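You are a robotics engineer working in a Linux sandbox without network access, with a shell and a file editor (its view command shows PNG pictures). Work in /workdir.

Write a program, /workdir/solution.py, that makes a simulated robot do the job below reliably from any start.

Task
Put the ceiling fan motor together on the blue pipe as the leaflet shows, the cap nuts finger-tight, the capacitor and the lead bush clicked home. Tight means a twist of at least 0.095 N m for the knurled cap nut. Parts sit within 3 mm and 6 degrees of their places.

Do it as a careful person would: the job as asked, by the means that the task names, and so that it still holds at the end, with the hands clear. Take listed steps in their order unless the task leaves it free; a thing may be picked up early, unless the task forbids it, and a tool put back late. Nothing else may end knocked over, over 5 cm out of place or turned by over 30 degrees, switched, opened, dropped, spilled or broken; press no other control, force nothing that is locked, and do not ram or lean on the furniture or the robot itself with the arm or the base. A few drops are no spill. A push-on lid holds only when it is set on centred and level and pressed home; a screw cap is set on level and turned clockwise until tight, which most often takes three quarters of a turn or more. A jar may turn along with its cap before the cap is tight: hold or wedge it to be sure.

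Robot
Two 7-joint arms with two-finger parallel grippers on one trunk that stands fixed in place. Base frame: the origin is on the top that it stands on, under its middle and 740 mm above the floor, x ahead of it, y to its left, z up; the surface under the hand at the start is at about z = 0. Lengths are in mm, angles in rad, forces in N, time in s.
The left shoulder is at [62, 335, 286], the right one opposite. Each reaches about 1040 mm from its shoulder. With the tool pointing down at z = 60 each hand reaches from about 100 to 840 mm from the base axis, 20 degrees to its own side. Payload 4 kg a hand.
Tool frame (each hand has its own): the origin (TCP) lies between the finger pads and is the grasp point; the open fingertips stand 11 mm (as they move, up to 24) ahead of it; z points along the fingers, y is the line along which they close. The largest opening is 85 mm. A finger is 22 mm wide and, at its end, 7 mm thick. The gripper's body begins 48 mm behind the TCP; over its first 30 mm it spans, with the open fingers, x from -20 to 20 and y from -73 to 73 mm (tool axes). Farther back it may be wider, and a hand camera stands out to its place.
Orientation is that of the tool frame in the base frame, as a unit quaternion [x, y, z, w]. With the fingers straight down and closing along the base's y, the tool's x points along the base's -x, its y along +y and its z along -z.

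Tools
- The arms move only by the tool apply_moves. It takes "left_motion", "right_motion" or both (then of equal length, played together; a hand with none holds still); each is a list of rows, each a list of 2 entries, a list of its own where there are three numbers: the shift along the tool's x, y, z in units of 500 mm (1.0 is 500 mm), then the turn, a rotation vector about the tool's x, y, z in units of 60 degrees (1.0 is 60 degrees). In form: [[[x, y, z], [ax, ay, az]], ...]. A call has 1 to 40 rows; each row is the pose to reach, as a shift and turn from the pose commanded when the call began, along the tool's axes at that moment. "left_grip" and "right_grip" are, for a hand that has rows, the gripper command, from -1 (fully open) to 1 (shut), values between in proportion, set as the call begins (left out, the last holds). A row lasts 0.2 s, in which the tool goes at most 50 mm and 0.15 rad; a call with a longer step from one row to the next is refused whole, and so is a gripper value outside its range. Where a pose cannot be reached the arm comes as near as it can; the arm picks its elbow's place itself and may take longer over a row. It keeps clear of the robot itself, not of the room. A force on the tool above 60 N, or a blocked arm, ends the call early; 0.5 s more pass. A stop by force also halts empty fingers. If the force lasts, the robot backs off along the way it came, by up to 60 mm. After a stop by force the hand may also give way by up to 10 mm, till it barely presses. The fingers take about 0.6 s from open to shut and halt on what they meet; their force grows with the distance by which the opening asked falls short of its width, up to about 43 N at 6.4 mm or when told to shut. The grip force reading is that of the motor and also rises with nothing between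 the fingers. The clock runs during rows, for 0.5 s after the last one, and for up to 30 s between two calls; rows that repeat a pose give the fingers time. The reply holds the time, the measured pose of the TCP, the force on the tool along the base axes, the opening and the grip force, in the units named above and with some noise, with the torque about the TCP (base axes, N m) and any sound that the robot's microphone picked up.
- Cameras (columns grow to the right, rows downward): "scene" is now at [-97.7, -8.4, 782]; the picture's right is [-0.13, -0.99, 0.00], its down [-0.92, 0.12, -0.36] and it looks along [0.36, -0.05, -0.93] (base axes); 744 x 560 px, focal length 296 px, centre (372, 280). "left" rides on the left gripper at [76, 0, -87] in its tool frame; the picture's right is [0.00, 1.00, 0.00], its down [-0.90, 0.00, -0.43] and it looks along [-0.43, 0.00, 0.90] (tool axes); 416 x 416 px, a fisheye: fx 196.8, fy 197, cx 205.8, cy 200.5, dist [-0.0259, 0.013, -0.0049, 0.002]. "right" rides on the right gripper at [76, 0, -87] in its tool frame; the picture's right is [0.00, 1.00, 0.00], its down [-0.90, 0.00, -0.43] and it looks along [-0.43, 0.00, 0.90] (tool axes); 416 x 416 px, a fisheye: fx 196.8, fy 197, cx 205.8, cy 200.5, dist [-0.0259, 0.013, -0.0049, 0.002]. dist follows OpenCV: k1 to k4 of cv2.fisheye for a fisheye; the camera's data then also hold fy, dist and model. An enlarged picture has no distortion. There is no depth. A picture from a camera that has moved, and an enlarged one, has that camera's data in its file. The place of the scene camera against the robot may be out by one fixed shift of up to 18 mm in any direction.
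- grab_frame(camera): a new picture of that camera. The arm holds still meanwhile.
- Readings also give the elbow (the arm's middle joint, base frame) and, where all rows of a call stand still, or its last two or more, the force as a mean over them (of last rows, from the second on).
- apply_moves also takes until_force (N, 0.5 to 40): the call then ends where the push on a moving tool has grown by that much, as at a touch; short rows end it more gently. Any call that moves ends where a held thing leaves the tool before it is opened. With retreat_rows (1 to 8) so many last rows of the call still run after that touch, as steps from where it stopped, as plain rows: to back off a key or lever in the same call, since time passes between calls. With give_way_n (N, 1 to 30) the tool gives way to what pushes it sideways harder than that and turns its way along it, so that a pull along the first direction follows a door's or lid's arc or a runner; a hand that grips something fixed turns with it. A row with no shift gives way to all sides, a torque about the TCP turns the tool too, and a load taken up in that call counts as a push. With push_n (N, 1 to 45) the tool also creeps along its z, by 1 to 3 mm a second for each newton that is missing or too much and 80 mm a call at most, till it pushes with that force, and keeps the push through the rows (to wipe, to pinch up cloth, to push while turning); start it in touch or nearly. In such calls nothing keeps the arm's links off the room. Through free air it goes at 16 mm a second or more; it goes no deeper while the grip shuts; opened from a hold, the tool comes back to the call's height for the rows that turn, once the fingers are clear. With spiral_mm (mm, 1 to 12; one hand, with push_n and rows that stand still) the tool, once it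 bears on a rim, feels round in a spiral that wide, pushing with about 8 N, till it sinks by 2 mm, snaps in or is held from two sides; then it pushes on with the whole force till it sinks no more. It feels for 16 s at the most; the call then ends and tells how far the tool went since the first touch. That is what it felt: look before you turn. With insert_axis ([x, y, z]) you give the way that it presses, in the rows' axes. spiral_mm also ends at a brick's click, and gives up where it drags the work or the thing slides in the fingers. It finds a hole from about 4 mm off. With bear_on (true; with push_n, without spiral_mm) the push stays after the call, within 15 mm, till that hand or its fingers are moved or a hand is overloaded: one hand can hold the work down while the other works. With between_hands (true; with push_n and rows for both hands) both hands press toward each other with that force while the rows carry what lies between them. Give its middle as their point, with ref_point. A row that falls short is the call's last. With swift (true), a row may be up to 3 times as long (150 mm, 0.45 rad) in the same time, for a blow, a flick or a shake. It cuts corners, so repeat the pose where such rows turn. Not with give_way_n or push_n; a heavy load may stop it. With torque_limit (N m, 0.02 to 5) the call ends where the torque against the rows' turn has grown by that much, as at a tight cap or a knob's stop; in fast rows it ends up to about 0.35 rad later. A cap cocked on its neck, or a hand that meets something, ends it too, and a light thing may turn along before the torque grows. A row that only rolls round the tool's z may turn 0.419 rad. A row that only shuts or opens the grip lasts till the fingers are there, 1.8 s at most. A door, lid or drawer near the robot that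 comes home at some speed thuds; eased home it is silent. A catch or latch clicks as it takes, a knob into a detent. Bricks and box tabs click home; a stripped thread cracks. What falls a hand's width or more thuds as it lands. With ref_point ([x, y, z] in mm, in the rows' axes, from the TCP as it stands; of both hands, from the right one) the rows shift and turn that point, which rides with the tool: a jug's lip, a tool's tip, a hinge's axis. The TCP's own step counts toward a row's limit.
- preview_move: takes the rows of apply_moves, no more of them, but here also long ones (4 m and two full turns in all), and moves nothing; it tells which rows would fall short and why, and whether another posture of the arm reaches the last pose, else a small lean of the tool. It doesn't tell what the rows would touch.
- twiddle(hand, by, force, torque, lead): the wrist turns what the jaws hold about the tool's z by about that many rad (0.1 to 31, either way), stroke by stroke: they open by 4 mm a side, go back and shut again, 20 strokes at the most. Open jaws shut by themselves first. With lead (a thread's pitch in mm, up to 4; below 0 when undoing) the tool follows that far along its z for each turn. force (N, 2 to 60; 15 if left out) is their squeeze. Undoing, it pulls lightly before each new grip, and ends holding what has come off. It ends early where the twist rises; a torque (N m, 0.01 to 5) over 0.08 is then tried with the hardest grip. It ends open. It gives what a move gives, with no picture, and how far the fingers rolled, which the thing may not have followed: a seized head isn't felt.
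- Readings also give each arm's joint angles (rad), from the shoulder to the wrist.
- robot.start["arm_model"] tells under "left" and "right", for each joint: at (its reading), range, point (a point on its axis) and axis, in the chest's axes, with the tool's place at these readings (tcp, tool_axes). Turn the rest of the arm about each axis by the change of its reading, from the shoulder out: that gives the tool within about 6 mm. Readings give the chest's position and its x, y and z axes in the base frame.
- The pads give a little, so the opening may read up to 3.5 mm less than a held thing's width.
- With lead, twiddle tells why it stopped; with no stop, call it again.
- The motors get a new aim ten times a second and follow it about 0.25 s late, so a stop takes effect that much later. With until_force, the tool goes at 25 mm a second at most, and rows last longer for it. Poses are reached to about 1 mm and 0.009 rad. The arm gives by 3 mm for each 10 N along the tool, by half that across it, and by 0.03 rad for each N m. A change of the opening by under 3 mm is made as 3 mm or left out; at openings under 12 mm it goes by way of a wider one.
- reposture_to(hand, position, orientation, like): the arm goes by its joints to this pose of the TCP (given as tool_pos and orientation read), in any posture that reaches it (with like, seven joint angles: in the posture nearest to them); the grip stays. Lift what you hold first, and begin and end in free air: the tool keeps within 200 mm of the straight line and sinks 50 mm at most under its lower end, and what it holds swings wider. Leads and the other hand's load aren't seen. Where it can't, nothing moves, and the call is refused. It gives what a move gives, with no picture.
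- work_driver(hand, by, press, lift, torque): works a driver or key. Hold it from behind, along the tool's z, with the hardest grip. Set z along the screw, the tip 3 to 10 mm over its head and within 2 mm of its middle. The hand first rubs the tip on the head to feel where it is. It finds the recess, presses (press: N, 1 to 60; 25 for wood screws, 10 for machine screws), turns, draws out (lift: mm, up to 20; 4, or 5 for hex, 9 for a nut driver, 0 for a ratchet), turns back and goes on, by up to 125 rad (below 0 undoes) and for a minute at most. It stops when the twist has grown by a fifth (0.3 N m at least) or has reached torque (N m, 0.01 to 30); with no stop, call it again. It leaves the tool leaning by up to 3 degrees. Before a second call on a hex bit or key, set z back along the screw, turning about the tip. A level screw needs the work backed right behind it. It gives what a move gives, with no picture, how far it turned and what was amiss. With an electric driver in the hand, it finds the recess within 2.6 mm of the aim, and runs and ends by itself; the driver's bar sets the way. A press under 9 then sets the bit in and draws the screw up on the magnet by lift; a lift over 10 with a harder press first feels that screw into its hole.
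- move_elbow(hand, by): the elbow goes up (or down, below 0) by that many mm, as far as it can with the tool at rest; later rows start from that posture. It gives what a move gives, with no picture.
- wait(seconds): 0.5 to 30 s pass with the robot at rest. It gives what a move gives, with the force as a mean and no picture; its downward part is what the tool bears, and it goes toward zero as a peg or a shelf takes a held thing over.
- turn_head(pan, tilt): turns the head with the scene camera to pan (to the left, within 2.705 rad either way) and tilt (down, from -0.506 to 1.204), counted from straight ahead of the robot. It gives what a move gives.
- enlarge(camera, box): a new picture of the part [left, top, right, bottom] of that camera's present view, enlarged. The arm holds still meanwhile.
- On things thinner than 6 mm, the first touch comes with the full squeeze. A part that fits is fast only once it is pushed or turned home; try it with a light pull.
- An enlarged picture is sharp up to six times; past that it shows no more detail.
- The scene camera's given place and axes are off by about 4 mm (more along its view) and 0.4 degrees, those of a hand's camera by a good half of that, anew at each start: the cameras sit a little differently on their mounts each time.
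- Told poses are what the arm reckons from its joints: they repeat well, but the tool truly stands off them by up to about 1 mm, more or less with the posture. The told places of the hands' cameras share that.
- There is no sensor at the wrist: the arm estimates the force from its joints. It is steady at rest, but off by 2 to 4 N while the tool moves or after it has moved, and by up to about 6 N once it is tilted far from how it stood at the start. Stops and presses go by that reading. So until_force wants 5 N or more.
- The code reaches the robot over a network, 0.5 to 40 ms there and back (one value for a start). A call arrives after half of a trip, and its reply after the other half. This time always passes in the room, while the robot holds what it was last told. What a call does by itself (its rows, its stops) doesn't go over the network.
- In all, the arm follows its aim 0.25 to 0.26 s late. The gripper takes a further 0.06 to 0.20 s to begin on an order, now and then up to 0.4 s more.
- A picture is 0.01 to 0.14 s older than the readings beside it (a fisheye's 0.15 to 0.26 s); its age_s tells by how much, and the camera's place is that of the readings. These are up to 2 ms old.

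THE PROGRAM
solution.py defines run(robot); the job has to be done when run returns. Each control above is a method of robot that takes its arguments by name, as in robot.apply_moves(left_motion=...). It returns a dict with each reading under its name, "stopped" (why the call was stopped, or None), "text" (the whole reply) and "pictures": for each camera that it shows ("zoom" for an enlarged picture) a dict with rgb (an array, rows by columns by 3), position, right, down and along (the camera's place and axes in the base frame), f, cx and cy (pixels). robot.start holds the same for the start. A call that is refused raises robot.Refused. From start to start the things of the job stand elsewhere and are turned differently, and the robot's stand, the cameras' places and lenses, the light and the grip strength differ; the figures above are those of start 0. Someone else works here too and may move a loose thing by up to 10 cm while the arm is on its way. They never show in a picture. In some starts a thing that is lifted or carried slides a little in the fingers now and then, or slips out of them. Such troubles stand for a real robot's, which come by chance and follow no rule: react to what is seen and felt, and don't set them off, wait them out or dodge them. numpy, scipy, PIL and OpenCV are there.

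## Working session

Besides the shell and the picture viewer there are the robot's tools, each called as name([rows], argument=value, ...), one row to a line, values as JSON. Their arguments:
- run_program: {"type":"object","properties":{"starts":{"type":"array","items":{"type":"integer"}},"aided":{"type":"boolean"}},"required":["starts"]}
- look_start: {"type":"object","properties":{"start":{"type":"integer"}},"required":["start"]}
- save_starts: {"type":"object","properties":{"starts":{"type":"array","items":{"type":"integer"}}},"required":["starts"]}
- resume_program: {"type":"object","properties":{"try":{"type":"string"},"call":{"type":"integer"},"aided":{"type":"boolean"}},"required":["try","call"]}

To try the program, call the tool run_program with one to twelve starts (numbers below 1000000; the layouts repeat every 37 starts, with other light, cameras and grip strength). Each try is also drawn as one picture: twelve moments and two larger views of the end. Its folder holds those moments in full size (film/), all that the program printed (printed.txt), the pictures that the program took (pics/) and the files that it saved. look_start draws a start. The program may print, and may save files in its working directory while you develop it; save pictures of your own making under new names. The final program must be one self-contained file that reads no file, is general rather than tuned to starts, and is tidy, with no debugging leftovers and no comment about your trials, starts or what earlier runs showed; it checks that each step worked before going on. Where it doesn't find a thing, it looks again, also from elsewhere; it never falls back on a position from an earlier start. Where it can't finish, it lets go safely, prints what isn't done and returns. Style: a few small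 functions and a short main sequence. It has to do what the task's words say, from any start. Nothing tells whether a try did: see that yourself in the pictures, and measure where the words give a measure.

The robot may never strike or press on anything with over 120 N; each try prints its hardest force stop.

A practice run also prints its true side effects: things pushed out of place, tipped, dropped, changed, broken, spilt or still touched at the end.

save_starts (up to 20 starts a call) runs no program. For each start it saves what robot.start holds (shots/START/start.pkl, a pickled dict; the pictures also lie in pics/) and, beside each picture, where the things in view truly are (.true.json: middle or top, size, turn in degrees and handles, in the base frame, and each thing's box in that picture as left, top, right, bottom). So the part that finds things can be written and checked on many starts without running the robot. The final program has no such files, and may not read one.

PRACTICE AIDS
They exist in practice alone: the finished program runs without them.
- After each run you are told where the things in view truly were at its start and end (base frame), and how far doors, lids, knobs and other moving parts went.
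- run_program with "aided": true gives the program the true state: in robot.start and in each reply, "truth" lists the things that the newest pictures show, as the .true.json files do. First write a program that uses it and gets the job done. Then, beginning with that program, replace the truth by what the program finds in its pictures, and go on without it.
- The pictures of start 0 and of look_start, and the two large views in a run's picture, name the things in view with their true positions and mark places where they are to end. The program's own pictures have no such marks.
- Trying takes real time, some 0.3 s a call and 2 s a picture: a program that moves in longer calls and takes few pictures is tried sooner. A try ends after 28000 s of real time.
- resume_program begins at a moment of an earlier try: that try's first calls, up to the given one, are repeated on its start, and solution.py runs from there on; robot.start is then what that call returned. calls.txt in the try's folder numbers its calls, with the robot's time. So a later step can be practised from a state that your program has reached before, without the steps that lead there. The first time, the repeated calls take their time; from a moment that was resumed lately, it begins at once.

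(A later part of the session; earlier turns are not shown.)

```bash
cd /workdir; cat src/g_shop.py; cat dev/hooks.py; cat /tmp/L; cat /tmp/v.py; cat /tmp/sub.py
```

```text
# ---------------------------------------------------------------- getting about

def porch(arm):
    return shift(330, 330 * arm.left, 340) @ pointing(0)


def leg_cost(bench, arm, start, end):
    """What speaks against going by the joints from one pose to the next: little room, or a wide swing."""
    a, b = arm.joints_for(start), arm.joints_for(end)
    if a is None or b is None:
        return 1e4
    passed = [arm.pose_for(a + (b - a) * t) for t in np.linspace(0, 1, 25)]
    balls = np.vstack([hand_balls(passed, arm.gap)] + ([load_balls(passed, arm.load)] if arm.load else []))
    room = min(bench.room(balls, bench.loose).min(), (balls[:, 2] - balls[:, 3]).min() - 40)
    track, line = np.array([at(pose) for pose in passed]), np.linspace(at(start), at(end), 25)
    swing = max(length(track[:, None] - line).min(1).max() - 190, line[:, 2].min() - track[:, 2].min() - 45)
    return 10 * max(0, 20 - room) + max(0, swing)


def routes(bench, arm, pose):
    """Ways from where the hand is to a pose, each a list of poses, the best first."""
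    middle = shift(330, 120 * arm.left, 340) @ pointing(-.66 * arm.left)
    above, ahead = [shift(z=90) @ arm.pose, shift(z=90) @ pose], [arm.swung(arm.pose, 0), arm.swung(pose, 0)]
    ways = [[], above[:1], above[1:], [middle], [porch(arm)], ahead[:1], ahead[1:], above, [above[0], middle, above[1]],
            [ahead[0], middle], [middle, ahead[1]]]
    while ways:
        best = cheapest([(rank, rank) for rank in range(len(ways))], lambda rank, _: sum(
            leg_cost(bench, arm, a, b) for a, b in zip([arm.pose, *ways[rank]], [*ways[rank], pose])))
        yield ways.pop(best) + [pose]


def go(bench, arm, pose):
    """Takes a hand to a pose in free air, by a way round where the direct one is tight or refused."""
    if alike(arm.pose, pose, 40, .2):
        return arm.move(pose)
    withdraw(arm, [])
    for route in islice(routes(bench, arm, pose), 4):
        with suppress(NoWay):
            for point in route:
                arm.jump(point)
            return
    raise Failed('the arm finds no way there')


def withdraw(arm, poses):
    """Backs out through these poses and up to travelling height, also where a move ends early."""
    for pose in poses + [None]:
        for _ in range(2):
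            goal = lifted(arm.pose, arm.load) if pose is None else pose
            if not alike(arm.pose, goal, 6, .06):
                arm.call('apply_moves', **arm.rows(arm.line(goal, 40 if pose is None else 20) + [goal]))


def park(bench, arm):
    """Takes a hand up, out of the way of the other one and of the head's view."""
    if not arm.parked:
        go(bench, arm, porch(arm)) if bench else arm.jump(porch(arm))
        arm.jump(shift(550, 330 * arm.left, 620) @ pointing(0, 1.3))
        arm.parked = True


def viewpoint(bench, arms, points, shunned=None):
    """An arm and a pose that aim its camera at the first point and show the others, well away from a shunned place."""
    options = []
    for arm, yaw, lean in product(arms, FULL_TURN[::2], (0, -.35, .245, .7)):
        tool = shift(z=CLEAR + 25) @ pointing(yaw, lean)
        eye, sight = arm.camera(tool)['position'], tool[:3, :3] @ (-.15, 0, 1)
        pose = shift(*(points[0] - eye - sight * (points[0, 2] - eye[2]) / sight[2])) @ tool
        if shunned is None or length(arm.camera(pose)['position'] - shunned) > 100:
            options.append((6 * lean ** 2, (arm, pose)))

    def further_cost(option, limit):
        arm, pose = option
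        cost, eye = path_cost(bench, arm, [pose], OPEN, bench.loose), arm.camera(pose)['position']
        return cost + (cost < limit and 16 * np.mean([bench.hidden(eye, point, bench.loose) for point in points]))

    return cheapest(options, further_cost)


def round_about(point, radius):
    return point + raised(np.vstack([(0, 0), ring(radius, count=6)]), 0)


# ---------------------------------------------------------------- measuring and fitting one part

def check_hold(arm):
    """Looks how the load sits in the fingers, since it may have slid."""
    load, kind = arm.load, arm.load.kind
    sunk = [shift(*arm.pose[2, :3] * -depth) @ load.pose for depth in np.arange(0, min(25, kind.height - kind.grip), 3)]
    view = arm.look(np.vstack([outline(arm.camera(arm.pose), arm.pose @ pose, kind.edges)[0] for pose in sunk]))
    pivot, rim = shift(*carry(load.pose, (kind.grip + 5) * UP)), raised(ring(kind.solids[0][3]), 0)

    def measure(pose, spread=(.7, .2, .3, .005, .015, .02), reach=2.5):
        def slid(x):
            return pivot @ shift(*x[:3]) @ turn(*x[3:5]) @ inv(pivot) @ pose @ turn(z=x[5])

        x, quality = fit(lambda x: [(view, arm.pose @ slid(x), kind.edges)], spread, reach)
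        return quality, length(carry(slid(x), rim) - carry(load.pose, rim)).max(), slid(x)

    quality, moved, pose = measure(load.pose)
    if quality < .6 or moved > 1.5:
        others = [measure(load.pose, (4, .3, 4, .005, .08, .08), 6), *map(measure, sunk[1:])]
        quality, moved, pose = max((quality + .1 * (moved < 1.5), moved, pose), *others, key=lambda result: result[0])
    if quality > .25 and moved > .8:
        load.pose = pose


def aimed_seat(bench, arm, step, seat):
    """The seat, corrected by a close look at the step's guide."""
    edges, height = step.guide
    expected = bench.site @ shift(z=height)
    found, quality = refine([arm.look_at(expected, edges)], expected, edges, (1.5, 1.5, .2, 0, 0, .03))
    return found @ inv(expected) @ seat if quality > .2 else seat


def lower(arm, step, seat):
    """Lowers the load to its seat, and feels round for the way in if it comes to rest too high."""
    def tool(foot):
        return at_height(seat, foot) @ inv(arm.load.pose)

    arm.heard_snap, highest = False, step.held + step.slack
    arm.move(tool(step.entry + 25))
    arm.move(tool(step.entry + 4))
    arm.feel(tool(step.held - 2.5))
    if arm.foot() > highest:
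        check_hold(arm)
    for _ in range(2):
        if arm.foot() > highest:
            arm.spiral()
            if arm.foot() > step.held:
                arm.feel(shift(z=step.held - 2.5 - arm.foot()) @ arm.pose)
    if arm.foot() > highest or not arm.holds(arm.load.kind):
        raise Failed('it did not go down into its place')


def click(bench, arm, step):
    """Presses the load home, and turns the clip back if that has swung it round."""
    for force in 12, 20, 30:
        if not arm.heard_snap:
            arm.feel(shift(z=-16) @ arm.pose, force, 1)
    if not arm.heard_snap and arm.foot() > step.home + .8:
        raise Failed('it did not click')
    x, y, _ = at(inv(bench.site) @ arm.pose @ arm.load.pose)
    if step.name == 'capacitor' and abs(y) > 1.2:
        arm.move(bench.site @ turn(z=-np.arctan2(y, x)) @ inv(bench.site) @ arm.pose)


def screw(arm, step):
    """Runs a nut down until it is tight; takes it off again if it binds early or never."""
    for _ in range(5):
        stopped = arm.call('twiddle', hand=arm.side, by=25, force=15, torque=.15, lead=.8)
        if stopped:
            break
    if stopped and 'torque' in stopped and arm.foot() < step.home + 2.5:
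        return
    for _ in range(4):
        arm.call('twiddle', hand=arm.side, by=-25, force=30, lead=-.8)
        arm.grip(0)
        arm.feel(shift(z=step.entry + 8 - arm.foot()) @ arm.pose)
        if arm.foot() > step.entry + 6:
            break
    raise Failed('it did not run down tight')


def is_seated(arm, thing):
    edges = thing.kind.edges
    found, quality = refine([arm.look_at(thing.pose, edges)], thing.pose, edges, (1, 1, 1.5, 0, 0, .03))
    return quality > .2 and alike(found, thing.pose, 3, .09)


# ---------------------------------------------------------------- the fitter

class Fitter:
    def __init__(self, robot):
        self.robot, self.arms = robot, [Arm(robot, 'left'), Arm(robot, 'right')]
        self.head_error, self.bench = np.zeros(3), None
        self.tried = []     # tool poses that were used in vain in this step
        self.chances = 0    # how often the part may still be offered to its seat as it is held

    def holder(self):
        return next((arm for arm in self.arms if arm.load), None)

    def at_work(self):
        """The arm that is not parked."""
        return self.arms[self.arms[0].parked]

    def doubt(self, pose):
        return 25 * sum(alike(pose, tried, 50, .6) for tried in self.tried)

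    def travel(self, arm, pose):
        for other in self.arms:
            if other is not arm:
                park(self.bench, other)
        if arm.parked:
            arm.jump(porch(arm))
        go(self.bench, arm, pose)

    # ------------------------------------------------------------ finding things

    def head_view(self, points):
        pixels = project(self.head, points)
        box = np.clip([pixels.min(0), pixels.max(0)], 0, self.head['rgb'].shape[1::-1]).ravel()
        view = self.robot.enlarge(camera='scene', box=box.tolist())['pictures']['zoom']
        return dict(view, position=view['position'] + self.head_error)

    def table_plan(self):
        for arm in self.arms:
            park(self.bench, arm)
        self.robot.turn_head(pan=0, tilt=1.204)
        self.head = self.robot.grab_frame(camera='scene')['pictures']['scene']
        tiles = [self.head_view(raised(middle + patch((-265, 265), (-255, 255)), 0))
                 for middle in patch((110, 620), (-440, 40, 520))]
        return Plan(tiles + [dict(self.head, position=self.head['position'] + self.head_error)], (-200, -750), (1000, 800))

    def survey(self):
        self.bench.start_over(self.table_plan())

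    def prepare(self):
        """Finds the housing, learns from it how the three cameras sit, and then finds the parts."""
        self.bench = Bench(self.table_plan())
        housing = self.bench.housing
        view = self.head_view(carry(housing.pose, raised(ring(100), housing.kind.level)))
        from_head = refine([view], housing.pose, housing.kind.edges, (6, 6, 12, 0, 0, 0), 4)[0]
        for arm in self.arms:
            self.calibrate(arm)
        self.head_error += at(self.bench.housing.pose) - at(from_head)
        self.survey()

    def calibrate(self, arm):
        """Looks at the empty housing from four sides: that gives its place and the error of the hand's camera."""
        pose, kind, views = self.bench.housing.pose, KINDS['housing'], []
        away = at(pose) - arm.shoulder
        for twist, back, height in (-2.36, 0, 215), (-.79, 70, 200), (.79, 0, 135), (2.36, 0, 215):
            tool = shift(*at(pose)[:2], height) @ pointing(np.arctan2(away[1], away[0]) + twist) @ shift(x=-back)
            if arm.joints_for(tool) is not None:
                self.travel(arm, tool)
                views.append(arm.look(carry(pose, raised(ring(90 if views else 120), kind.level))))
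            if len(views) == 1:
                for _, found in Plan(views, at(pose)[:2] - 200, at(pose)[:2] + 200).find(HOUSING_ON_PIPE)[:1]:
                    pose = at_height(found, ON_PIPE) @ turn(z=heading(pose))
        if len(views) > 2:
            x, quality = fit(lambda x: [(corrected(view, x[:6]), shift(*x[6:]) @ pose, kind.edges) for view in views],
                             (2, 2, 2, .004, .004, .004, 4, 4), 6)
            if quality < .3:
                raise Failed('the housing does not look as it should')
            arm.lens_error += x[:6]
            views = [corrected(view, x[:6]) for view in views]
            pose = turned_to_studs(views, shift(*x[6:]) @ pose, STEEL, 59)
            self.bench.set_site(refine(views, pose, STUD_ENDS, (0, 0, 0, 0, 0, .02), 2)[0])

    def look_into(self, points, arms=()):
        """Looks round the first of these points, from where most of them can be seen, with one of these arms if it can."""
        choice, xy = viewpoint(self.bench, arms, points) or viewpoint(self.bench, self.arms, points), points[0, :2]
        if choice:
            self.travel(*choice)
            choice[0].grip(OPEN)
            view = choice[0].look(raised(xy + ring(125), 0))
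            self.bench.update(Plan([view], xy - 190, xy + 190))
            self.bench.mark_seen(view['position'], xy)

    def search(self, names):
        """Looks into the places that no camera has seen, until parts of all these names are known."""
        for _ in range(12):
            if self.bench.lacks(names) and len(self.bench.unseen):
                places = self.bench.hiding_place()
                self.bench.unseen = self.bench.unseen[length(self.bench.unseen - places[0]) > 20]
                try:
                    self.look_into(raised(places, 5))
                except Failed as trouble:
                    print(f'searching: {trouble}')

    def study(self, arm, thing):
        """Finds what a plan does not show: how a big part leans, and where it has its studs or holes."""
        if thing.name not in ('housing', 'cover', 'leaning stator'):
            return
        points = carry(thing.pose, np.vstack([raised(ring(95), thing.kind.level), raised(ring(45), thing.kind.height)]))
        views = [arm.look(points)]
        if thing.name == 'cover':
            pose = refine(views, thing.pose, thing.kind.edges[:1], (3, 3, 0, 0, 0, 0), 5)[0]
            thing.pose = turned_to_studs(views, pose, -RED, 2)
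            return
        choice = viewpoint(self.bench, [arm], round_about(at(thing.pose) + 70 * UP, 10), views[0]['position'])
        if choice:
            self.travel(*choice)
            views.append(arm.look(points))
        if thing.name == 'housing':
            pose = refine(views, thing.pose, thing.kind.edges, (6, 6, 6, .06, .06, 0), 8)[0]
            thing.pose = turned_to_studs(views, pose, STEEL, 59)
        else:
            thing.name = 'stator'
            thing.pose = refine(views, tilted_stator(views, thing.pose), thing.kind.edges, (2, 2, 2, .03, .03, 0), 4)[0]

    # ------------------------------------------------------------ planning

    def plan_fit(self, arm, load, step):
        """The seat, turned as suits the arm best, or None if the load cannot be fitted as it is held."""
        if step.aside or load.name != step.name or -load.pose[2, 2] < np.cos(load.kind.lean):
            return None
        seats = [step.seat(self.bench.site, yaw) for yaw in step.yaws]
        options = [(self.doubt(seat @ inv(load.pose)), seat) for seat in seats]
        return cheapest(options, lambda seat, _: path_cost(
            self.bench, arm, way_to_fit(seat, step, load), load.kind.width + SPARE, self.bench.loose))

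    def plan_grasp(self, step):
        """The best way to take a part for this step, or None."""
        def further_cost(grasp, limit):
            arm, others, path = grasp.arm, self.bench.others(grasp.thing), way_to_pick(grasp)
            cost = path_cost(self.bench, arm, path, grasp.gap, others)
            if cost < limit:
                eye = arm.camera(path[1])['position']
                cost += min(30, crowding(self.bench, load_balls(between(path)[1:], grasp.load), others))
                cost += 3 * sum(self.bench.hidden(eye, point, others) for point in grasp.thing.rims()[:12:3])
            return cost + 12 * (cost < limit and (not grasp.firm or self.plan_fit(arm, grasp.load, step) is None))

        things = [thing for thing in self.bench.loose
                  if step.takes(thing) and sum(apart(thing.pose, tried) < 30 for tried in self.tried) < 5]
        return cheapest([(cost + 20 * (1 - thing.score) + self.doubt(part.pose @ grip), Grasp(arm, thing, part, grip, firm))
                         for thing in things for cost, part, grip, firm in ways_to_hold(thing) for arm in self.arms],
                        further_cost)

    def sight(self, step):
        """Finds a part for the step, looks at it and its neighbours from above and plans the grasp."""
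        looked = []
        for _ in range(6):
            grasp = self.plan_grasp(step)
            if not grasp:
                break
            pose, kind = grasp.thing.pose, grasp.thing.kind
            if looked and apart(pose, looked[-1]) < 60:
                self.study(self.at_work(), grasp.thing)
                return self.plan_grasp(step) or grasp
            looked.append(pose)
            self.look_into(round_about(at(pose) + (kind.height + 3) * UP, kind.radius), [grasp.arm])
        raise Missing(f'no {step.name} was found where it can be taken')

    # ------------------------------------------------------------ handling

    def pick(self, step):
        grasp = self.sight(step)
        arm, part, kind, path = grasp.arm, grasp.part, grasp.part.kind, way_to_pick(grasp)
        self.tried.append(grasp.pose)
        grasp.thing.score = 0
        self.travel(arm, path[2])
        if not arm.can_follow(path[1::-1]):
            raise Failed('the arm cannot get there')
        arm.grip(grasp.gap)
        try:
            arm.move(path[1])
            pose = locate(arm.look_at(part.pose, kind.edges), part) if kind.edges else part.pose
            if pose is None:
                raise Failed('it is not there as expected')
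            part.pose = pose
            arm.move(grasp.pose @ shift(z=-50))
            arm.feel(grasp.pose, 8, 4)
            if not alike(arm.pose, grasp.pose, 2.5, .03):
                raise Failed('the fingers met something')
            arm.grip(0)
            if not arm.holds(kind):
                arm.grip(grasp.gap)
                raise Failed('the fingers did not get it')
            self.take_over(grasp)
        finally:
            withdraw(arm, [arm.pose @ shift(z=-60)] if arm.load else path[1:2])
        if not arm.holds(kind):
            raise Failed('it slipped out')

    def take_over(self, grasp):
        """Notes the part as held, centred by the closing pads, and the place under it as not yet seen."""
        pose = inv(grasp.arm.pose) @ grasp.part.pose
        grasp.arm.load = Thing(grasp.part.name, shift(y=-(inv(grasp.arm.pose) @ grasp.pose)[1, 3]) @ pose)
        self.bench.loose.remove(grasp.thing)
        if grasp.thing.kind.radius > 50:
            self.bench.unseen = np.vstack([self.bench.unseen, at(grasp.thing.pose)[:2] + patch(*[range(-40, 41, 10)] * 2)])
        self.tried.pop()
        self.chances = 3 * grasp.firm

    def set_down(self, arm):
        """Stands the load on a free place where both hands can take it from straight above."""
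        load, options = arm.load, []
        for cost, xy in self.bench.free_spots(load.kind.radius):
            awkward = sum(a.joints_for(shift(*xy, z) @ pointing(0)) is None for a in self.arms for z in (25, 275))
            x, y = xy - at(self.bench.site)[:2]
            yaws = {'housing': [heading(self.bench.site)],
                    'lying capacitor': np.arctan2(y, x) + np.linspace(-1, 1, 5)}.get(load.name, FULL_TURN)
            poses = [shift(*xy) @ turn(z=yaw) @ inv(load.pose) for yaw in yaws]
            options += [(cost + 5 * awkward + self.doubt(pose), pose) for pose in poses]
        pose = cheapest(options, lambda pose, _: path_cost(
            self.bench, arm, [pose, lifted(pose, load)], load.kind.width + SPARE, self.bench.loose))
        if pose is None:
            raise Failed('there is no place to set it down')
        self.tried.append(pose)
        self.travel(arm, lifted(pose, load))
        if not arm.can_follow([pose]):
            raise Failed('the arm cannot get there')
        try:
            arm.move(shift(z=30) @ pose)
            arm.feel(shift(z=-5) @ pose, 6)
            if arm.foot() > 6 and load.kind.edges:
                check_hold(arm)
            if arm.foot() > 6 or not arm.holds(load.kind):
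                raise Failed('it did not get down to the table')
            standing = arm.pose @ load.pose
            arm.grip(load.kind.width + SPARE + 6)
            arm.load = None
            self.bench.loose.append(Thing(load.name, shift(*at(standing)[:2]) @ turn(z=heading(standing))))
            self.tried.pop()
        finally:
            withdraw(arm, [])

    def put(self, arm, step, seat):
        path = way_to_fit(seat, step, arm.load)
        self.tried.append(seat @ inv(arm.load.pose))
        self.chances -= 1
        self.travel(arm, path[3])
        try:
            arm.move(path[2])
            check_hold(arm)
            aimed = aimed_seat(self.bench, arm, step, seat)
            lower(arm, step, aimed)
            if step.finish == 'click':
                click(self.bench, arm, step)
            if step.finish == 'screw':
                screw(arm, step)
            arm.grip(arm.load.kind.width + SPARE)
            arm.load, fitted = None, Thing(step.name, shift(*at(aimed) - at(seat)) @ seat)
            withdraw(arm, [shift(z=50) @ arm.pose])
        finally:
            withdraw(arm, [])
        self.confirm(arm, fitted)

    def confirm(self, arm, fitted):
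        """Looks whether the part sits in its place, from other sides too if it does not seem to."""
        for _ in range(3):
            if is_seated(arm, fitted):
                return self.bench.fixed.append(fitted)
            top = round_about(carry(fitted.pose, (fitted.kind.level + 8) * UP), 10)
            self.travel(*viewpoint(self.bench, [arm], top, arm.camera(arm.pose)['position']) or (arm, arm.pose))
        self.survey()
        raise Failed('it is not to be seen in its place')

    def recover(self):
        arm = self.holder()
        if arm:
            arm.call('wait', seconds=1)
            if not arm.holds(arm.load.kind):
                arm.load = None
                self.survey()

    # ------------------------------------------------------------ the job

    def handle(self, step):
        """Takes a part for the step and fits it, setting it down for a better grip where that is needed."""
        self.tried = []
        for _ in range(16):
            arm = self.holder()
            try:
                if not arm:
                    self.pick(step)
                elif self.chances and (seat := self.plan_fit(arm, arm.load, step)) is not None:
                    return self.put(arm, step, seat)
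                elif step.aside:
                    return self.set_down(arm)
                else:
                    self.set_down(arm)
            except Missing:
                raise
            except Failed as trouble:
                print(f'{step.name}: {trouble}')
                self.recover()
        raise Failed(f'the {step.name} could not be put in its place')

    def put_aside(self, thing):
        with suppress(Missing):
            self.handle(Step(thing.part, aside=thing))

    def install(self, step):
        """Carries out a step; where its part cannot be had, looks anew, searches, and clears away what may be in the way."""
        cleared = []
        for attempt in range(6):
            with suppress(Missing):
                return self.handle(step)
            if attempt % 2:
                self.search([step.name] * (1 + (attempt > 1) * self.bench.count(step.name)))
                continue
            for thing in [t for t in self.bench.in_the_way(step.name) if attempt and t.part not in cleared][:1]:
                cleared.append(thing.part)
                self.put_aside(thing)
            self.survey()
        self.handle(step)

    def take_stock(self):
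        """Makes sure of the small parts before the housing is filled, since some may lie in the pipe under it."""
        self.search(SMALL_PARTS)
        if self.bench.lacks(SMALL_PARTS):
            self.empty_pipe()

    def empty_pipe(self):
        """Lifts the housing off, takes out what lies in the pipe and puts the housing back."""
        bench = self.bench
        bench.loose.append(replace(bench.fixed.pop()))
        self.put_aside(bench.housing)
        for _ in range(6):
            self.look_into(round_about(at(bench.site) + 5 * UP, 53))
            inside = [thing for thing in bench.loose if thing.kind.width and apart(thing.pose, bench.site) < 60]
            if not inside:
                break
            self.put_aside(inside[0])
        self.install(HOUSING)
        self.calibrate(self.at_work())

    def stand_clear(self):
        """Sets down what is still held and takes both hands away."""
        for arm, _ in product(self.arms, range(3)):
            try:
                if arm.load:
                    self.set_down(arm)
                park(self.bench, arm)
            except Failed as trouble:
                print(f'{arm.side} hand: {trouble}')
                self.recover()


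def run(robot):
    fitter, steps = Fitter(robot), list(STEPS)
    try:
        fitter.prepare()
        fitter.take_stock()
        while steps:
            fitter.install(steps[0])
            steps.pop(0)
    except Failed as trouble:
        print(f'Stopped, since {trouble}. Not fitted:', ', '.join(step.name for step in steps))
    fitter.stand_clear()


# ================= development hooks
import pickle, sys, time, traceback
np.set_printoptions(precision=1, suppress=True, linewidth=200)
_LOG = open('log.txt', 'w'); _FITS = []; _S = {'n': 0, 't': 0, 'truth': []}
def _log(*a): print('%4d %6.0f' % (_S['n'], _S['t']), *a, file=_LOG, flush=True)
def _p(pose): return '[%.1f %.1f %.1f | tilt %.1f yaw %.1f]' % (*at(pose), np.degrees(np.arccos(min(1, abs(pose[2, 2])))), np.degrees(heading(pose)))
class _Robot:
    def __init__(s, r): s.r = r; s.Refused = r.Refused; s.start = r.start
    def __getattr__(s, name):
        def f(**k):
            try: rep = getattr(s.r, name)(**k)
            except s.Refused as e: _log('   REFUSED', name, e, np.array(k.get('position', 0)), np.array(k.get('like', 0))); raise
            _S['n'] += 1; _S['t'] = rep.get('time', _S['t'])
            for v in (rep.get('pictures') or {}).values(): v['id'] = _S['n']
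            side = k.get('hand') or next((a for a in ('left', 'right') if a + '_motion' in k), None)
            extra = {a: (round(b, 2) if isinstance(b, float) else b) for a, b in k.items() if a in ('until_force', 'spiral_mm', 'left_grip', 'right_grip', 'by', 'camera')}
            if side and side + '_tool_pos' in rep:
                _log('    .', name[:5], side[0], extra or '', np.array(rep[side + '_tool_pos']), 'F', np.array(rep[side + '_ft_force']), 'gap', rep[side + '_finger_gap'], 'gf', rep[side + '_gripper_force'], rep['stopped'] or '', ('HEARD' + rep['text'].partition('heard:')[2][:40].split('\n')[0]) if 'heard:' in rep['text'] else '')
            else: _log('    .', name[:5], extra or '', rep['text'][:150] if name == 'preview_move' and 'short' in rep['text'] else '')
            if rep.get('truth') and rep.get('pictures'): _S['truth'] = rep['truth']
            return rep
        return f
def _near(pose):
    T = [t for t in _S['truth'] if 'centre' in t]
    if not T: return ''
    t = min(T, key=lambda t: length(np.array(t['centre']) - at(pose) - (0, 0, t['size'][2] / 2)))
    return 'TRUTH %s %s foot %s tilt %s yaw %s' % (t['name'][-12:], t['centre'], t['foot_top_z'][0], t['tilt'], t['yaw'])
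_fit = fit
def fit(model, spread, reach):
    x, q = _fit(model, spread, reach); who = sys._getframe(1).f_code.co_name
    if who == 'refine': who = sys._getframe(2).f_code.co_name
    a, b = model(0 * x), model(x)
    strip = lambda v: {k: w for k, w in v.items() if k != 'rgb'}
    _FITS.append(dict(who=who, q=q, x=x, step=_S.get('step'), before=[(strip(v), p, e) for v, p, e in a], after=[(strip(v), p, e) for v, p, e in b]))
    pickle.dump(_FITS, open('fits.pkl', 'wb'))
    _log('  fit', who, 'q %.2f' % q, 'x', ' '.join('%.2f' % v if s > .15 else '%.3f' % v for v, s in zip(x, spread)), _p(b[0][1]), _near(b[0][1]))
    return x, q
def _trace(cls, name, show=None):
    old = getattr(cls, name)
    def new(self, *a):
        if not show: _log(name, *(getattr(x, 'name', None) or getattr(x, 'side', None) or (x[0] if isinstance(x, np.ndarray) else '') for x in a))
        if name == 'handle': _S['step'] = a[0].name
        r = old(self, *a)
        if show: _log(name, show(self, r, *a))
        return r
    setattr(cls, name, new)
for _n in "search", "handle", "look_into", 'survey', 'set_down', 'put', 'confirm', 'calibrate', 'empty_pipe': _trace(Fitter, _n)
_trace(Bench, 'set_site', lambda b, r, *a: _p(b.site))
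_trace(Bench, 'update', lambda b, r, *a: '; '.join('%s %.0f,%.0f %d' % (t.name, *at(t.pose)[:2], 100 * t.score) for t in b.loose))
_trace(Fitter, 'prepare', lambda f, r: (_p(f.bench.housing.pose), f.head_error, [a.lens_error * (1, 1, 1, 1e3, 1e3, 1e3) for a in f.arms]))
_trace(Fitter, 'sight', lambda f, g, *a: '%s %s %s tool %s' % (g.arm.side, g.part.name, _p(g.part.pose), _p(g.pose)))
_print = print
def print(*a, **k):
    _print(*a, **k)
    if 'file' not in k:
        _log('TROUBLE', *a); _S['troubles'] = _S.get('troubles', 0) + 1
        if _S['troubles'] > CAP: raise _Enough()
class _Enough(BaseException): pass
if FAST:
    for _s in STEPS:
        if _s.finish == 'screw': _s.home = 95.3
    def screw(arm, step): arm.call('twiddle', hand=arm.side, by=3, force=15, torque=.15, lead=.8)
if UPTO is not None: STEPS = STEPS[:UPTO]
_run = run
def run(robot):
    try: _run(_Robot(robot))
    except _Enough: _log('CAP')
    except Exception: _log(traceback.format_exc()); raise
    _log('END')
#!/bin/bash
# L run_start from to [width]
awk -v a=$2 -v b=$3 '$1>=a && $1<=b' /workdir/runs/$1/log.txt | grep -v -E '\. enlar|\. previ *$| update |turn_|grab_' | sed 's/; the commanded pose.*one//; s/ 0\.000//g; s/ -0\.000//g; s/^ *\([0-9]*\) *[0-9]* */\1 /; s/ gf [0-9.]*//' | cut -c1-${4:-190}
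exec(open('/workdir/dev/lib.py').read())
run=sys.argv[1]; P=pic_of(run); ims=[overlay(load(P[int(i)]),[],int(sys.argv[2]),i) for i in sys.argv[4:]]; sheet(ims,int(sys.argv[3]))
def sub(p,*pairs):
    p='/workdir/src/'+p; s=open(p).read()
    for a,b in pairs:
        assert s.count(a)==1,(p,a,s.count(a)); s=s.replace(a,b)
    open(p,'w').write(s)
def cut(p,a,b):
    s=open('/workdir/src/'+p).read(); i=s.index(a); return s[i:s.index(b,i)]
```

```bash
cd /workdir; grep -n -E "TROUBLE|handle|survey|search" runs/019_start9/log.txt | cut -c1-160 | tail -40; ls runs/019_start9
```

```text
52:  41    100 survey
65:  51    112 search 
121:  83    207 handle housing
160: 107    247 handle spacer
195: 128    280 handle housing
246: 164    340 handle black bearing
280: 188    375 handle stator
327: 215    414 handle spacer
370: 239    447 handle blue bearing
404: 263    481 handle cover
450: 288    516 handle washer
486: 314    561 handle washer
520: 338    594 handle washer
565: 370    649 survey
577: 380    657 TROUBLE washer: it is not to be seen in its place
623: 413    726 survey
635: 423    734 TROUBLE washer: it is not to be seen in its place
636: 423    734 survey
646: 431    747 handle washer
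647: 431    747 search 
689: 454    808 handle washer
690: 454    808 survey
702: 464    819 handle washer
703: 464    819 search 
744: 486    879 handle washer
745: 486    879 survey
757: 496    890 handle washer
758: 496    890 search 
799: 518    951 handle washer
800: 518    951 TROUBLE Stopped, since no washer was found where it can be taken. Not fitted: washer, washer, nut, nut, nut, nut, clip, capacitor, bush
calls.txt
film
film.png
fits.pkl
log.txt
pics
printed.txt
solution.py
```

```bash
cd /workdir; /tmp/L 019_start9 450 425 >/dev/null; /tmp/L 019_start9 288 423 230
```

```text
288 fit is_seated q 0.52 x 1.29 0.85 0.31 [386.7 93.5 83.3 | tilt 0.0 yaw -89.5] TRUTH wn top cover [385.0, 95.0, 95.0] foot 83.0 tilt 0 yaw -179.0
288 handle washer
288 look_into [299.2 285.1  21. ] 
289 . repos l  [330.4 329.5 340. ] F [-0.3  1.4  1.3] gap 57.6  
290 . repos l  [550.2 330.1 620.5] F [-1.4  1.1 -0.7] gap 57.6  
291 . repos r  [ 329.7 -329.9  339.8] F [ 0.6  1.3 -1.5] gap 85.1  
292 . repos r  [282.8 256.9 215.1] F [1.  0.4 0.7] gap 85.1  
293 sight right washer [295.7 285.0 15.0 | tilt 0.0 yaw 106.1] tool [295.7 285.0 35.2 | tilt 0.0 yaw 106.1]
294 . repos r  [295.3 284.8 214.3] F [-1.3  0.8  0.4] gap 85.1  
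296 . apply r {'right_grip': 0.39} [295.3 284.8 214.1] F [-1.3  0.7  0.4] gap 26.5  
297 . apply r  [296.2 285.2  94.8] F [0.3 1.5 0.2] gap 26.5  
298 fit locate q 0.92 x -1.61 -0.92 0.005 [297.0 283.7 15.0 | tilt 0.0 yaw 106.1] TRUTH fibre washer [297.0, 285.0, 17.0] foot 15.0 tilt 0 yaw -75.0
299 . apply r  [297.3 283.7  85.5] F [ 0.4  0.4 -1.2] gap 26.5  
300 . apply r {'until_force': 8} [297.  284.3  34.9] F [ 1.1  0.6 -0.3] gap 26.5  
301 . apply r {'right_grip': 1.0} [297.  284.4  35.1] F [1.1 0.6 0. ] gap 14.4  
302 . apply r  [296.5 284.3  95.8] F [ 2.1  1.  -0.2] gap 14.4  
303 . apply r  [297.3 283.3 212.8] F [ 1.   0.9 -0.6] gap 14.4  
303 put right washer [  0.7   0.7   0.  440.1]
304 . repos r  [424.9  56.5 214.1] F [-0.9  1.   0.4] gap 14.4  
305 . apply r  [424.9  56.5 143. ] F [-0.1  1.4  0.5] gap 14.4  
306 fit measure q 0.75 x 0.99 0.06 0.09 -0.006 [425.0 56.4 122.8 | tilt 0.7 yaw -44.8] TRUTH fibre washer [425.0, 57.0, 125.0] foot 123.0 tilt 2 yaw 135.0
307 fit aimed_seat q 0.63 x 0.05 -0.46 0.01 -0.011 [385.7 94.3 38.0 | tilt 0.0 yaw -90.1] TRUTH otor housing [385.0, 95.0, 68.0] foot 38.0 tilt 0 yaw -89.0
308 . apply r  [438.3  41.4 143.2] F [-0.7  0.8  1. ] gap 14.4  
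309 . apply r  [438.7  41.  121.9] F [-0.6  1.2  0.9] gap 14.4  
310 . apply r {'until_force': 7.0} [438.8  41.6 111. ] F [-0.3  0.3  3.5] gap 14.4  
311 . apply r {'right_grip': 0.39} [438.8  41.3 110.2] F [-1.5  0.6  5.1] gap 26.5  
312 . apply r  [438.9  41.3 158.8] F [ 1.3  0.8 -0.9] gap 25.9  
313 . apply r  [439.   41.  214.3] F [ 0.5 -0.1  1.4] gap 25.9  
313 confirm right washer
314 fit is_seated q 0.76 x -0.26 -0.06 0.52 [438.8 40.9 87.1 | tilt 0.0 yaw -44.5] TRUTH fibre washer [439.0, 42.0, 89.0] foot 87.0 tilt 0 yaw 124.0
314 handle washer
314 look_into [306.3 246.2  21. ] 
315 . repos r  [273.  246.6 214.3] F [1.  1.5 0. ] gap 25.9  
316 . apply r {'right_grip': -1.0} [273.2 245.9 215. ] F [-0.1  2.  -0.5] gap 85.1  
317 sight right washer [307.1 245.0 15.0 | tilt 0.0 yaw 106.0] tool [307.1 245.0 35.2 | tilt 0.0 yaw 106.0]
318 . repos r  [307.1 245.  213.5] F [0.5 0.6 0.3] gap 85.1  
320 . apply r {'right_grip': 0.39} [307.1 245.  213.4] F [0.5 0.6 0.3] gap 26.5  
321 . apply r  [306.8 244.6  95.6] F [ 0.3 -0.6 -1.2] gap 26.5  
322 fit locate q 0.95 x -0.16 0.05 0.003 [307.1 244.8 15.0 | tilt 0.0 yaw 106.0] TRUTH fibre washer [307.0, 246.0, 17.0] foot 15.0 tilt 0 yaw -75.0
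323 . apply r  [307.3 245.2  86. ] F [ 0.  -0.3  0.4] gap 26.5  
324 . apply r {'until_force': 8} [307.  244.   34.7] F [1.1 1.  0.7] gap 26.5  
325 . apply r {'right_grip': 1.0} [307.2 245.1  34.8] F [1.8 1.4 0.6] gap 14.4  
326 . apply r  [307.  245.2  94.5] F [-0.4 -0.3 -0.7] gap 14.4  
327 . apply r  [307.4 244.7 214. ] F [-0.8  1.3 -0.1] gap 14.4  
327 put right washer [ -0.7  -0.7   0.  332.3]
328 . repos r  [347.9 132.  214.5] F [0.3 1.5 0.6] gap 14.4  
329 . apply r  [347.7 131.8 142.2] F [0.  0.1 1.8] gap 14.4  
330 fit measure q 0.79 x -0.13 0.01 -0.06 -0.009 [348.0 131.5 122.5 | tilt 0.6 yaw 135.7] TRUTH fibre washer [348.0, 133.0, 124.0] foot 123.0 tilt 0 yaw -45.0
331 fit aimed_seat q 0.63 x -0.35 -1.00 -0.00 0.013 [385.2 94.7 38.0 | tilt 0.0 yaw -88.7] TRUTH otor housing [385.0, 95.0, 68.0] foot 38.0 tilt 0 yaw -89.0
332 . apply r  [329.9 146.5 142.6] F [0.6 0.  0.5] gap 14.4  
333 . apply r  [330.7 147.1 122.3] F [0.8 0.5 0.8] gap 14.4  
334 . apply r {'until_force': 7.0} [330.9 147.4 111. ] F [ 1.1 -0.2  6.6] gap 14.4  
335 . apply r {'right_grip': 0.39} [330.7 147.  110.8] F [1.9 1.1 1.4] gap 25.9  
336 . apply r  [330.5 147.1 158.1] F [ 1.3 -0.4 -0.2] gap 25.9  
337 . apply r  [330.2 146.7 214.4] F [1.  1.5 0.9] gap 25.9  
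337 confirm right washer
338 fit is_seated q 0.73 x -0.20 0.14 0.81 [330.6 146.7 87.4 | tilt 0.0 yaw 135.5] TRUTH fibre washer [331.0, 148.0, 89.0] foot 87.0 tilt 0 yaw -44.0
338 handle washer
338 look_into [275.1 360.7  21. ] 
339 . repos r  [315.3 291.1 214.5] F [ 0.9 -0.5  0.3] gap 25.9  
340 . apply r {'right_grip': -1.0} [315.3 291.1 214.8] F [ 1.3 -0.3  0.7] gap 84.8  
341 sight right washer [286.1 321.7 15.0 | tilt 0.0 yaw 106.1] tool [287.3 317.7 36.7 | tilt 9.7 yaw 106.1]
342 . repos r  [290.2 307.9 213.1] F [ 1.9 -0.4  1.3] gap 84.8  
344 . apply r {'right_grip': 0.39} [290.1 307.9 213.7] F [1.6 0.5 1. ] gap 25.6  
345 . apply r  [290.2 308.2  96.1] F [ 1.  -0.3  1.4] gap 25.6  
346 fit locate q 0.99 x 0.14 -0.82 0.004 [286.9 322.0 15.0 | tilt 0.0 yaw 106.1] TRUTH fibre washer [286.0, 323.0, 17.0] foot 15.0 tilt 0 yaw -75.0
347 . apply r  [290.5 309.3  85.7] F [0.4 0.2 2.2] gap 25.6  
348 . apply r {'until_force': 8} [287.5 318.2  36.5] F [ 1.5  0.2 -0.3] gap 25.6  
349 . apply r {'right_grip': 1.0} [287.5 318.2  36.6] F [1.5 0.2 0.1] gap 14.4  
350 . apply r  [290.7 308.9  95.9] F [ 1.  -0.4  1.6] gap 14.4  
351 . apply r  [290.7 308.1 213.8] F [-0.6  0.4  1.4] gap 14.4  
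351 put right washer [  0.7  -0.7   0.  333.3]
352 . repos r  [315.5  21.7 213.7] F [0.9 0.6 0.9] gap 14.4  
353 . apply r  [314.6  22.2 144.9] F [-0.5  1.8  1.2] gap 14.4  
354 fit measure q 0.91 x 0.80 0.33 0.07 -0.001 -0.005 [318.1 25.2 123.4 | tilt 0.5 yaw 45.6] TRUTH fibre washer [319.0, 26.0, 125.0] foot 123.0 tilt 2 yaw -135.0
355 fit aimed_seat q 0.77 x 0.17 -0.55 0.00 -0.008 [385.6 94.2 38.0 | tilt 0.0 yaw -89.9] TRUTH otor housing [385.0, 95.0, 68.0] foot 38.0 tilt 0 yaw -89.0
356 . apply r  [328.4  37.8 143.5] F [1.1 0.2 0. ] gap 14.4  
357 . apply r  [328.8  37.2 123.9] F [0.3 0.  1. ] gap 14.4  
358 . apply r {'until_force': 7.0} [329.   37.6 117.7] F [ 1.4 -0.1  1.6] gap 14.4 stopped in row 6 (right hand): the force on the tool changed by as much as was asked; the commanded pose now lies on the row's line, as far along a
359 fit measure q 0.72 x -0.52 0.07 -0.10 -0.004 [332.2 40.3 96.2 | tilt 0.3 yaw 45.2] TRUTH fibre washer [333.0, 42.0, 98.0] foot 96.0 tilt 2 yaw -136.0
360 . apply r {'spiral_mm': 4} [331.6  31.6 111.6] F [ 1.8  0.2 11.4] gap 14.4  
361 . apply r {'right_grip': 0.39} [331.5  31.6 111.6] F [ 0.6  0.7 -0.7] gap 26.5  
362 . apply r  [329.7  31.1 154.6] F [0.5 0.2 1.6] gap 26.5  
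363 . apply r  [332.1  31.  162.3] F [ 0.2 -0.6  1. ] gap 26.5  
364 . apply r  [332.   30.9 213.3] F [-0.6  0.3  1.4] gap 26.5  
364 confirm right washer
365 fit is_seated q 0.04 x -1.54 0.10 0.93 [331.1 39.7 87.5 | tilt 0.0 yaw 45.5] TRUTH fibre washer [336.0, 36.0, 89.0] foot 87.0 tilt 0 yaw -137.0
366 . repos r  [340.1  28.8 215.2] F [0.5 1.5 1.1] gap 26.5  
367 fit is_seated q 0.08 x -1.46 2.30 -1.74 [329.6 41.3 84.9 | tilt 0.0 yaw 45.5] TRUTH fibre washer [336.0, 36.0, 89.0] foot 87.0 tilt 0 yaw -137.0
368 . repos r  [297.  -21.9 214.8] F [0.5 0.5 1.9] gap 26.5  
369 fit is_seated q 0.02 x 0.00 0.02 -0.00 [332.3 40.7 86.6 | tilt 0.0 yaw 45.5] TRUTH fibre washer [336.0, 36.0, 89.0] foot 87.0 tilt 0 yaw -137.0
370 . repos r  [325.8  28.2 214.7] F [ 0.6  0.5 -0.2] gap 26.5  
370 survey
371 . repos r  [ 329.7 -330.3  340.3] F [ 0.9  0.  -0.2] gap 26.5  
372 . repos r  [ 549.7 -330.1  619.8] F [0.  0.8 2.8] gap 26.5  
380 TROUBLE washer: it is not to be seen in its place
380 look_into [275.2 360.1  21. ] 
381 . repos r  [ 330.1 -330.3  339.5] F [0.2 1.7 0.5] gap 26.5  
382 . repos r  [235.2 290.6 214.6] F [1.  1.8 0.8] gap 26.5  
383 . apply r {'right_grip': -1.0} [235.4 290.6 214.7] F [1.  1.8 0.9] gap 85.1  
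384 sight right washer [274.8 360.2 15.0 | tilt 0.0 yaw 106.1] tool [275.9 356.2 36.7 | tilt 9.7 yaw 106.1]
385 . repos r  [278.6 346.3 213.5] F [-0.1 -0.1  0.4] gap 85.1  
387 . apply r {'right_grip': 0.39} [278.6 346.4 213.7] F [-0.1 -0.1  0.4] gap 26.5  
388 . apply r  [278.2 346.4  95. ] F [ 0.3  0.9 -0.3] gap 26.5  
389 fit locate q 0.96 x 0.15 -0.36 [275.1 360.4 15.0 | tilt 0.0 yaw 106.1] TRUTH fibre washer [275.0, 362.0, 17.0] foot 15.0 tilt 0 yaw -75.0
390 . apply r  [278.8 348.6  86.9] F [0.1 0.9 0.2] gap 26.5  
391 . apply r {'until_force': 8} [276.2 356.5  36.3] F [1.1 1.3 0.9] gap 26.5  
392 . apply r {'right_grip': 1.0} [276.2 356.4  36.3] F [1.1 1.1 0.7] gap 14.4  
393 . apply r  [279.1 346.5  95.5] F [1.  0.  0.5] gap 14.4  
394 . apply r  [278.2 346.  213.1] F [1.5 1.3 0.5] gap 14.4  
394 put right washer [  0.7  -0.7   0.  333.3]
395 . repos r  [315.3  21.6 212.5] F [-0.3  0.1 -0.5] gap 14.4  
396 . apply r  [314.3  22.5 145.8] F [1.1 1.  1.8] gap 14.4  
397 fit measure q 0.93 x 0.84 0.48 0.09 -0.001 -0.005 [318.2 25.7 124.6 | tilt 0.3 yaw 45.2] TRUTH fibre washer [319.0, 27.0, 126.0] foot 125.0 tilt 0 yaw -135.0
398 fit aimed_seat q 0.20 x -0.22 0.94 -0.00 0.016 [387.1 94.6 38.0 | tilt 0.0 yaw -88.6] TRUTH otor housing [385.0, 94.0, 68.0] foot 38.0 tilt 0 yaw -86.0
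399 . apply r  [329.8  36.8 143.5] F [0.5 0.2 0.4] gap 14.4  
400 . apply r  [329.4  37.5 123.6] F [-1.1  1.4  1.3] gap 14.4  
401 . apply r {'until_force': 7.0} [330.4  36.9 118.5] F [-0.3  1.1  0.8] gap 14.4 stopped in row 6 (right hand): the force on the tool changed by as much as was asked; the commanded pose now lies on the row's line, as far along a
402 fit measure q 0.72 x -0.51 0.12 -0.09 -0.005 [334.0 39.8 97.3 | tilt 0.1 yaw 45.7] TRUTH fibre washer [335.0, 41.0, 99.0] foot 97.0 tilt 1 yaw -135.0
403 . apply r {'spiral_mm': 4} [331.   32.3 113. ] F [1.  1.4 1.8] gap 14.4 stopped in row 1 (right hand): it sank and bears again, or is held from two sides 
404 . apply r {'until_force': 7.0} [331.1  32.6 112.3] F [0.1 0.2 6.3] gap 14.4  
405 . apply r {'right_grip': 0.39} [330.9  32.5 112.4] F [0.8 1.4 0.2] gap 25.9  
406 . apply r  [330.7  32.1 159.8] F [-0.2  1.1  0.3] gap 25.9  
407 . apply r  [331.6  32.2 213.2] F [-0.4  1.4  0.7] gap 25.9  
407 confirm right washer
408 fit is_seated q 0.16 x -0.05 -1.79 -0.16 [334.5 39.2 86.4 | tilt 0.0 yaw 45.5] TRUTH fibre washer [336.0, 37.0, 89.0] foot 87.0 tilt 0 yaw -138.0
409 . repos r  [340.7  28.7 215. ] F [-0.4  1.3  1.2] gap 25.9  
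410 fit is_seated q 0.12 x -0.65 -1.59 1.89 [333.9 38.9 88.5 | tilt 0.0 yaw 45.5] TRUTH fibre washer [335.0, 37.0, 92.0] foot 90.0 tilt 0 yaw -140.0
411 . repos r  [298.4 -21.9 214.9] F [0.4 0.3 1.7] gap 25.9  
412 fit is_seated q 0.04 x -0.68 -0.99 -0.10 [333.5 39.3 86.5 | tilt 0.0 yaw 45.5] TRUTH fibre washer [336.0, 37.0, 89.0] foot 87.0 tilt 0 yaw -138.0
413 . repos r  [326.9  28.2 215. ] F [-0.2  1.5 -1.4] gap 25.9  
413 survey
414 . repos r  [ 329.9 -329.7  340.1] F [1.3 1.7 0.1] gap 25.9  
415 . repos r  [ 550.  -329.4  621. ] F [-0.7  2.2  4.6] gap 25.9  
423 TROUBLE washer: it is not to be seen in its place
423 survey
```

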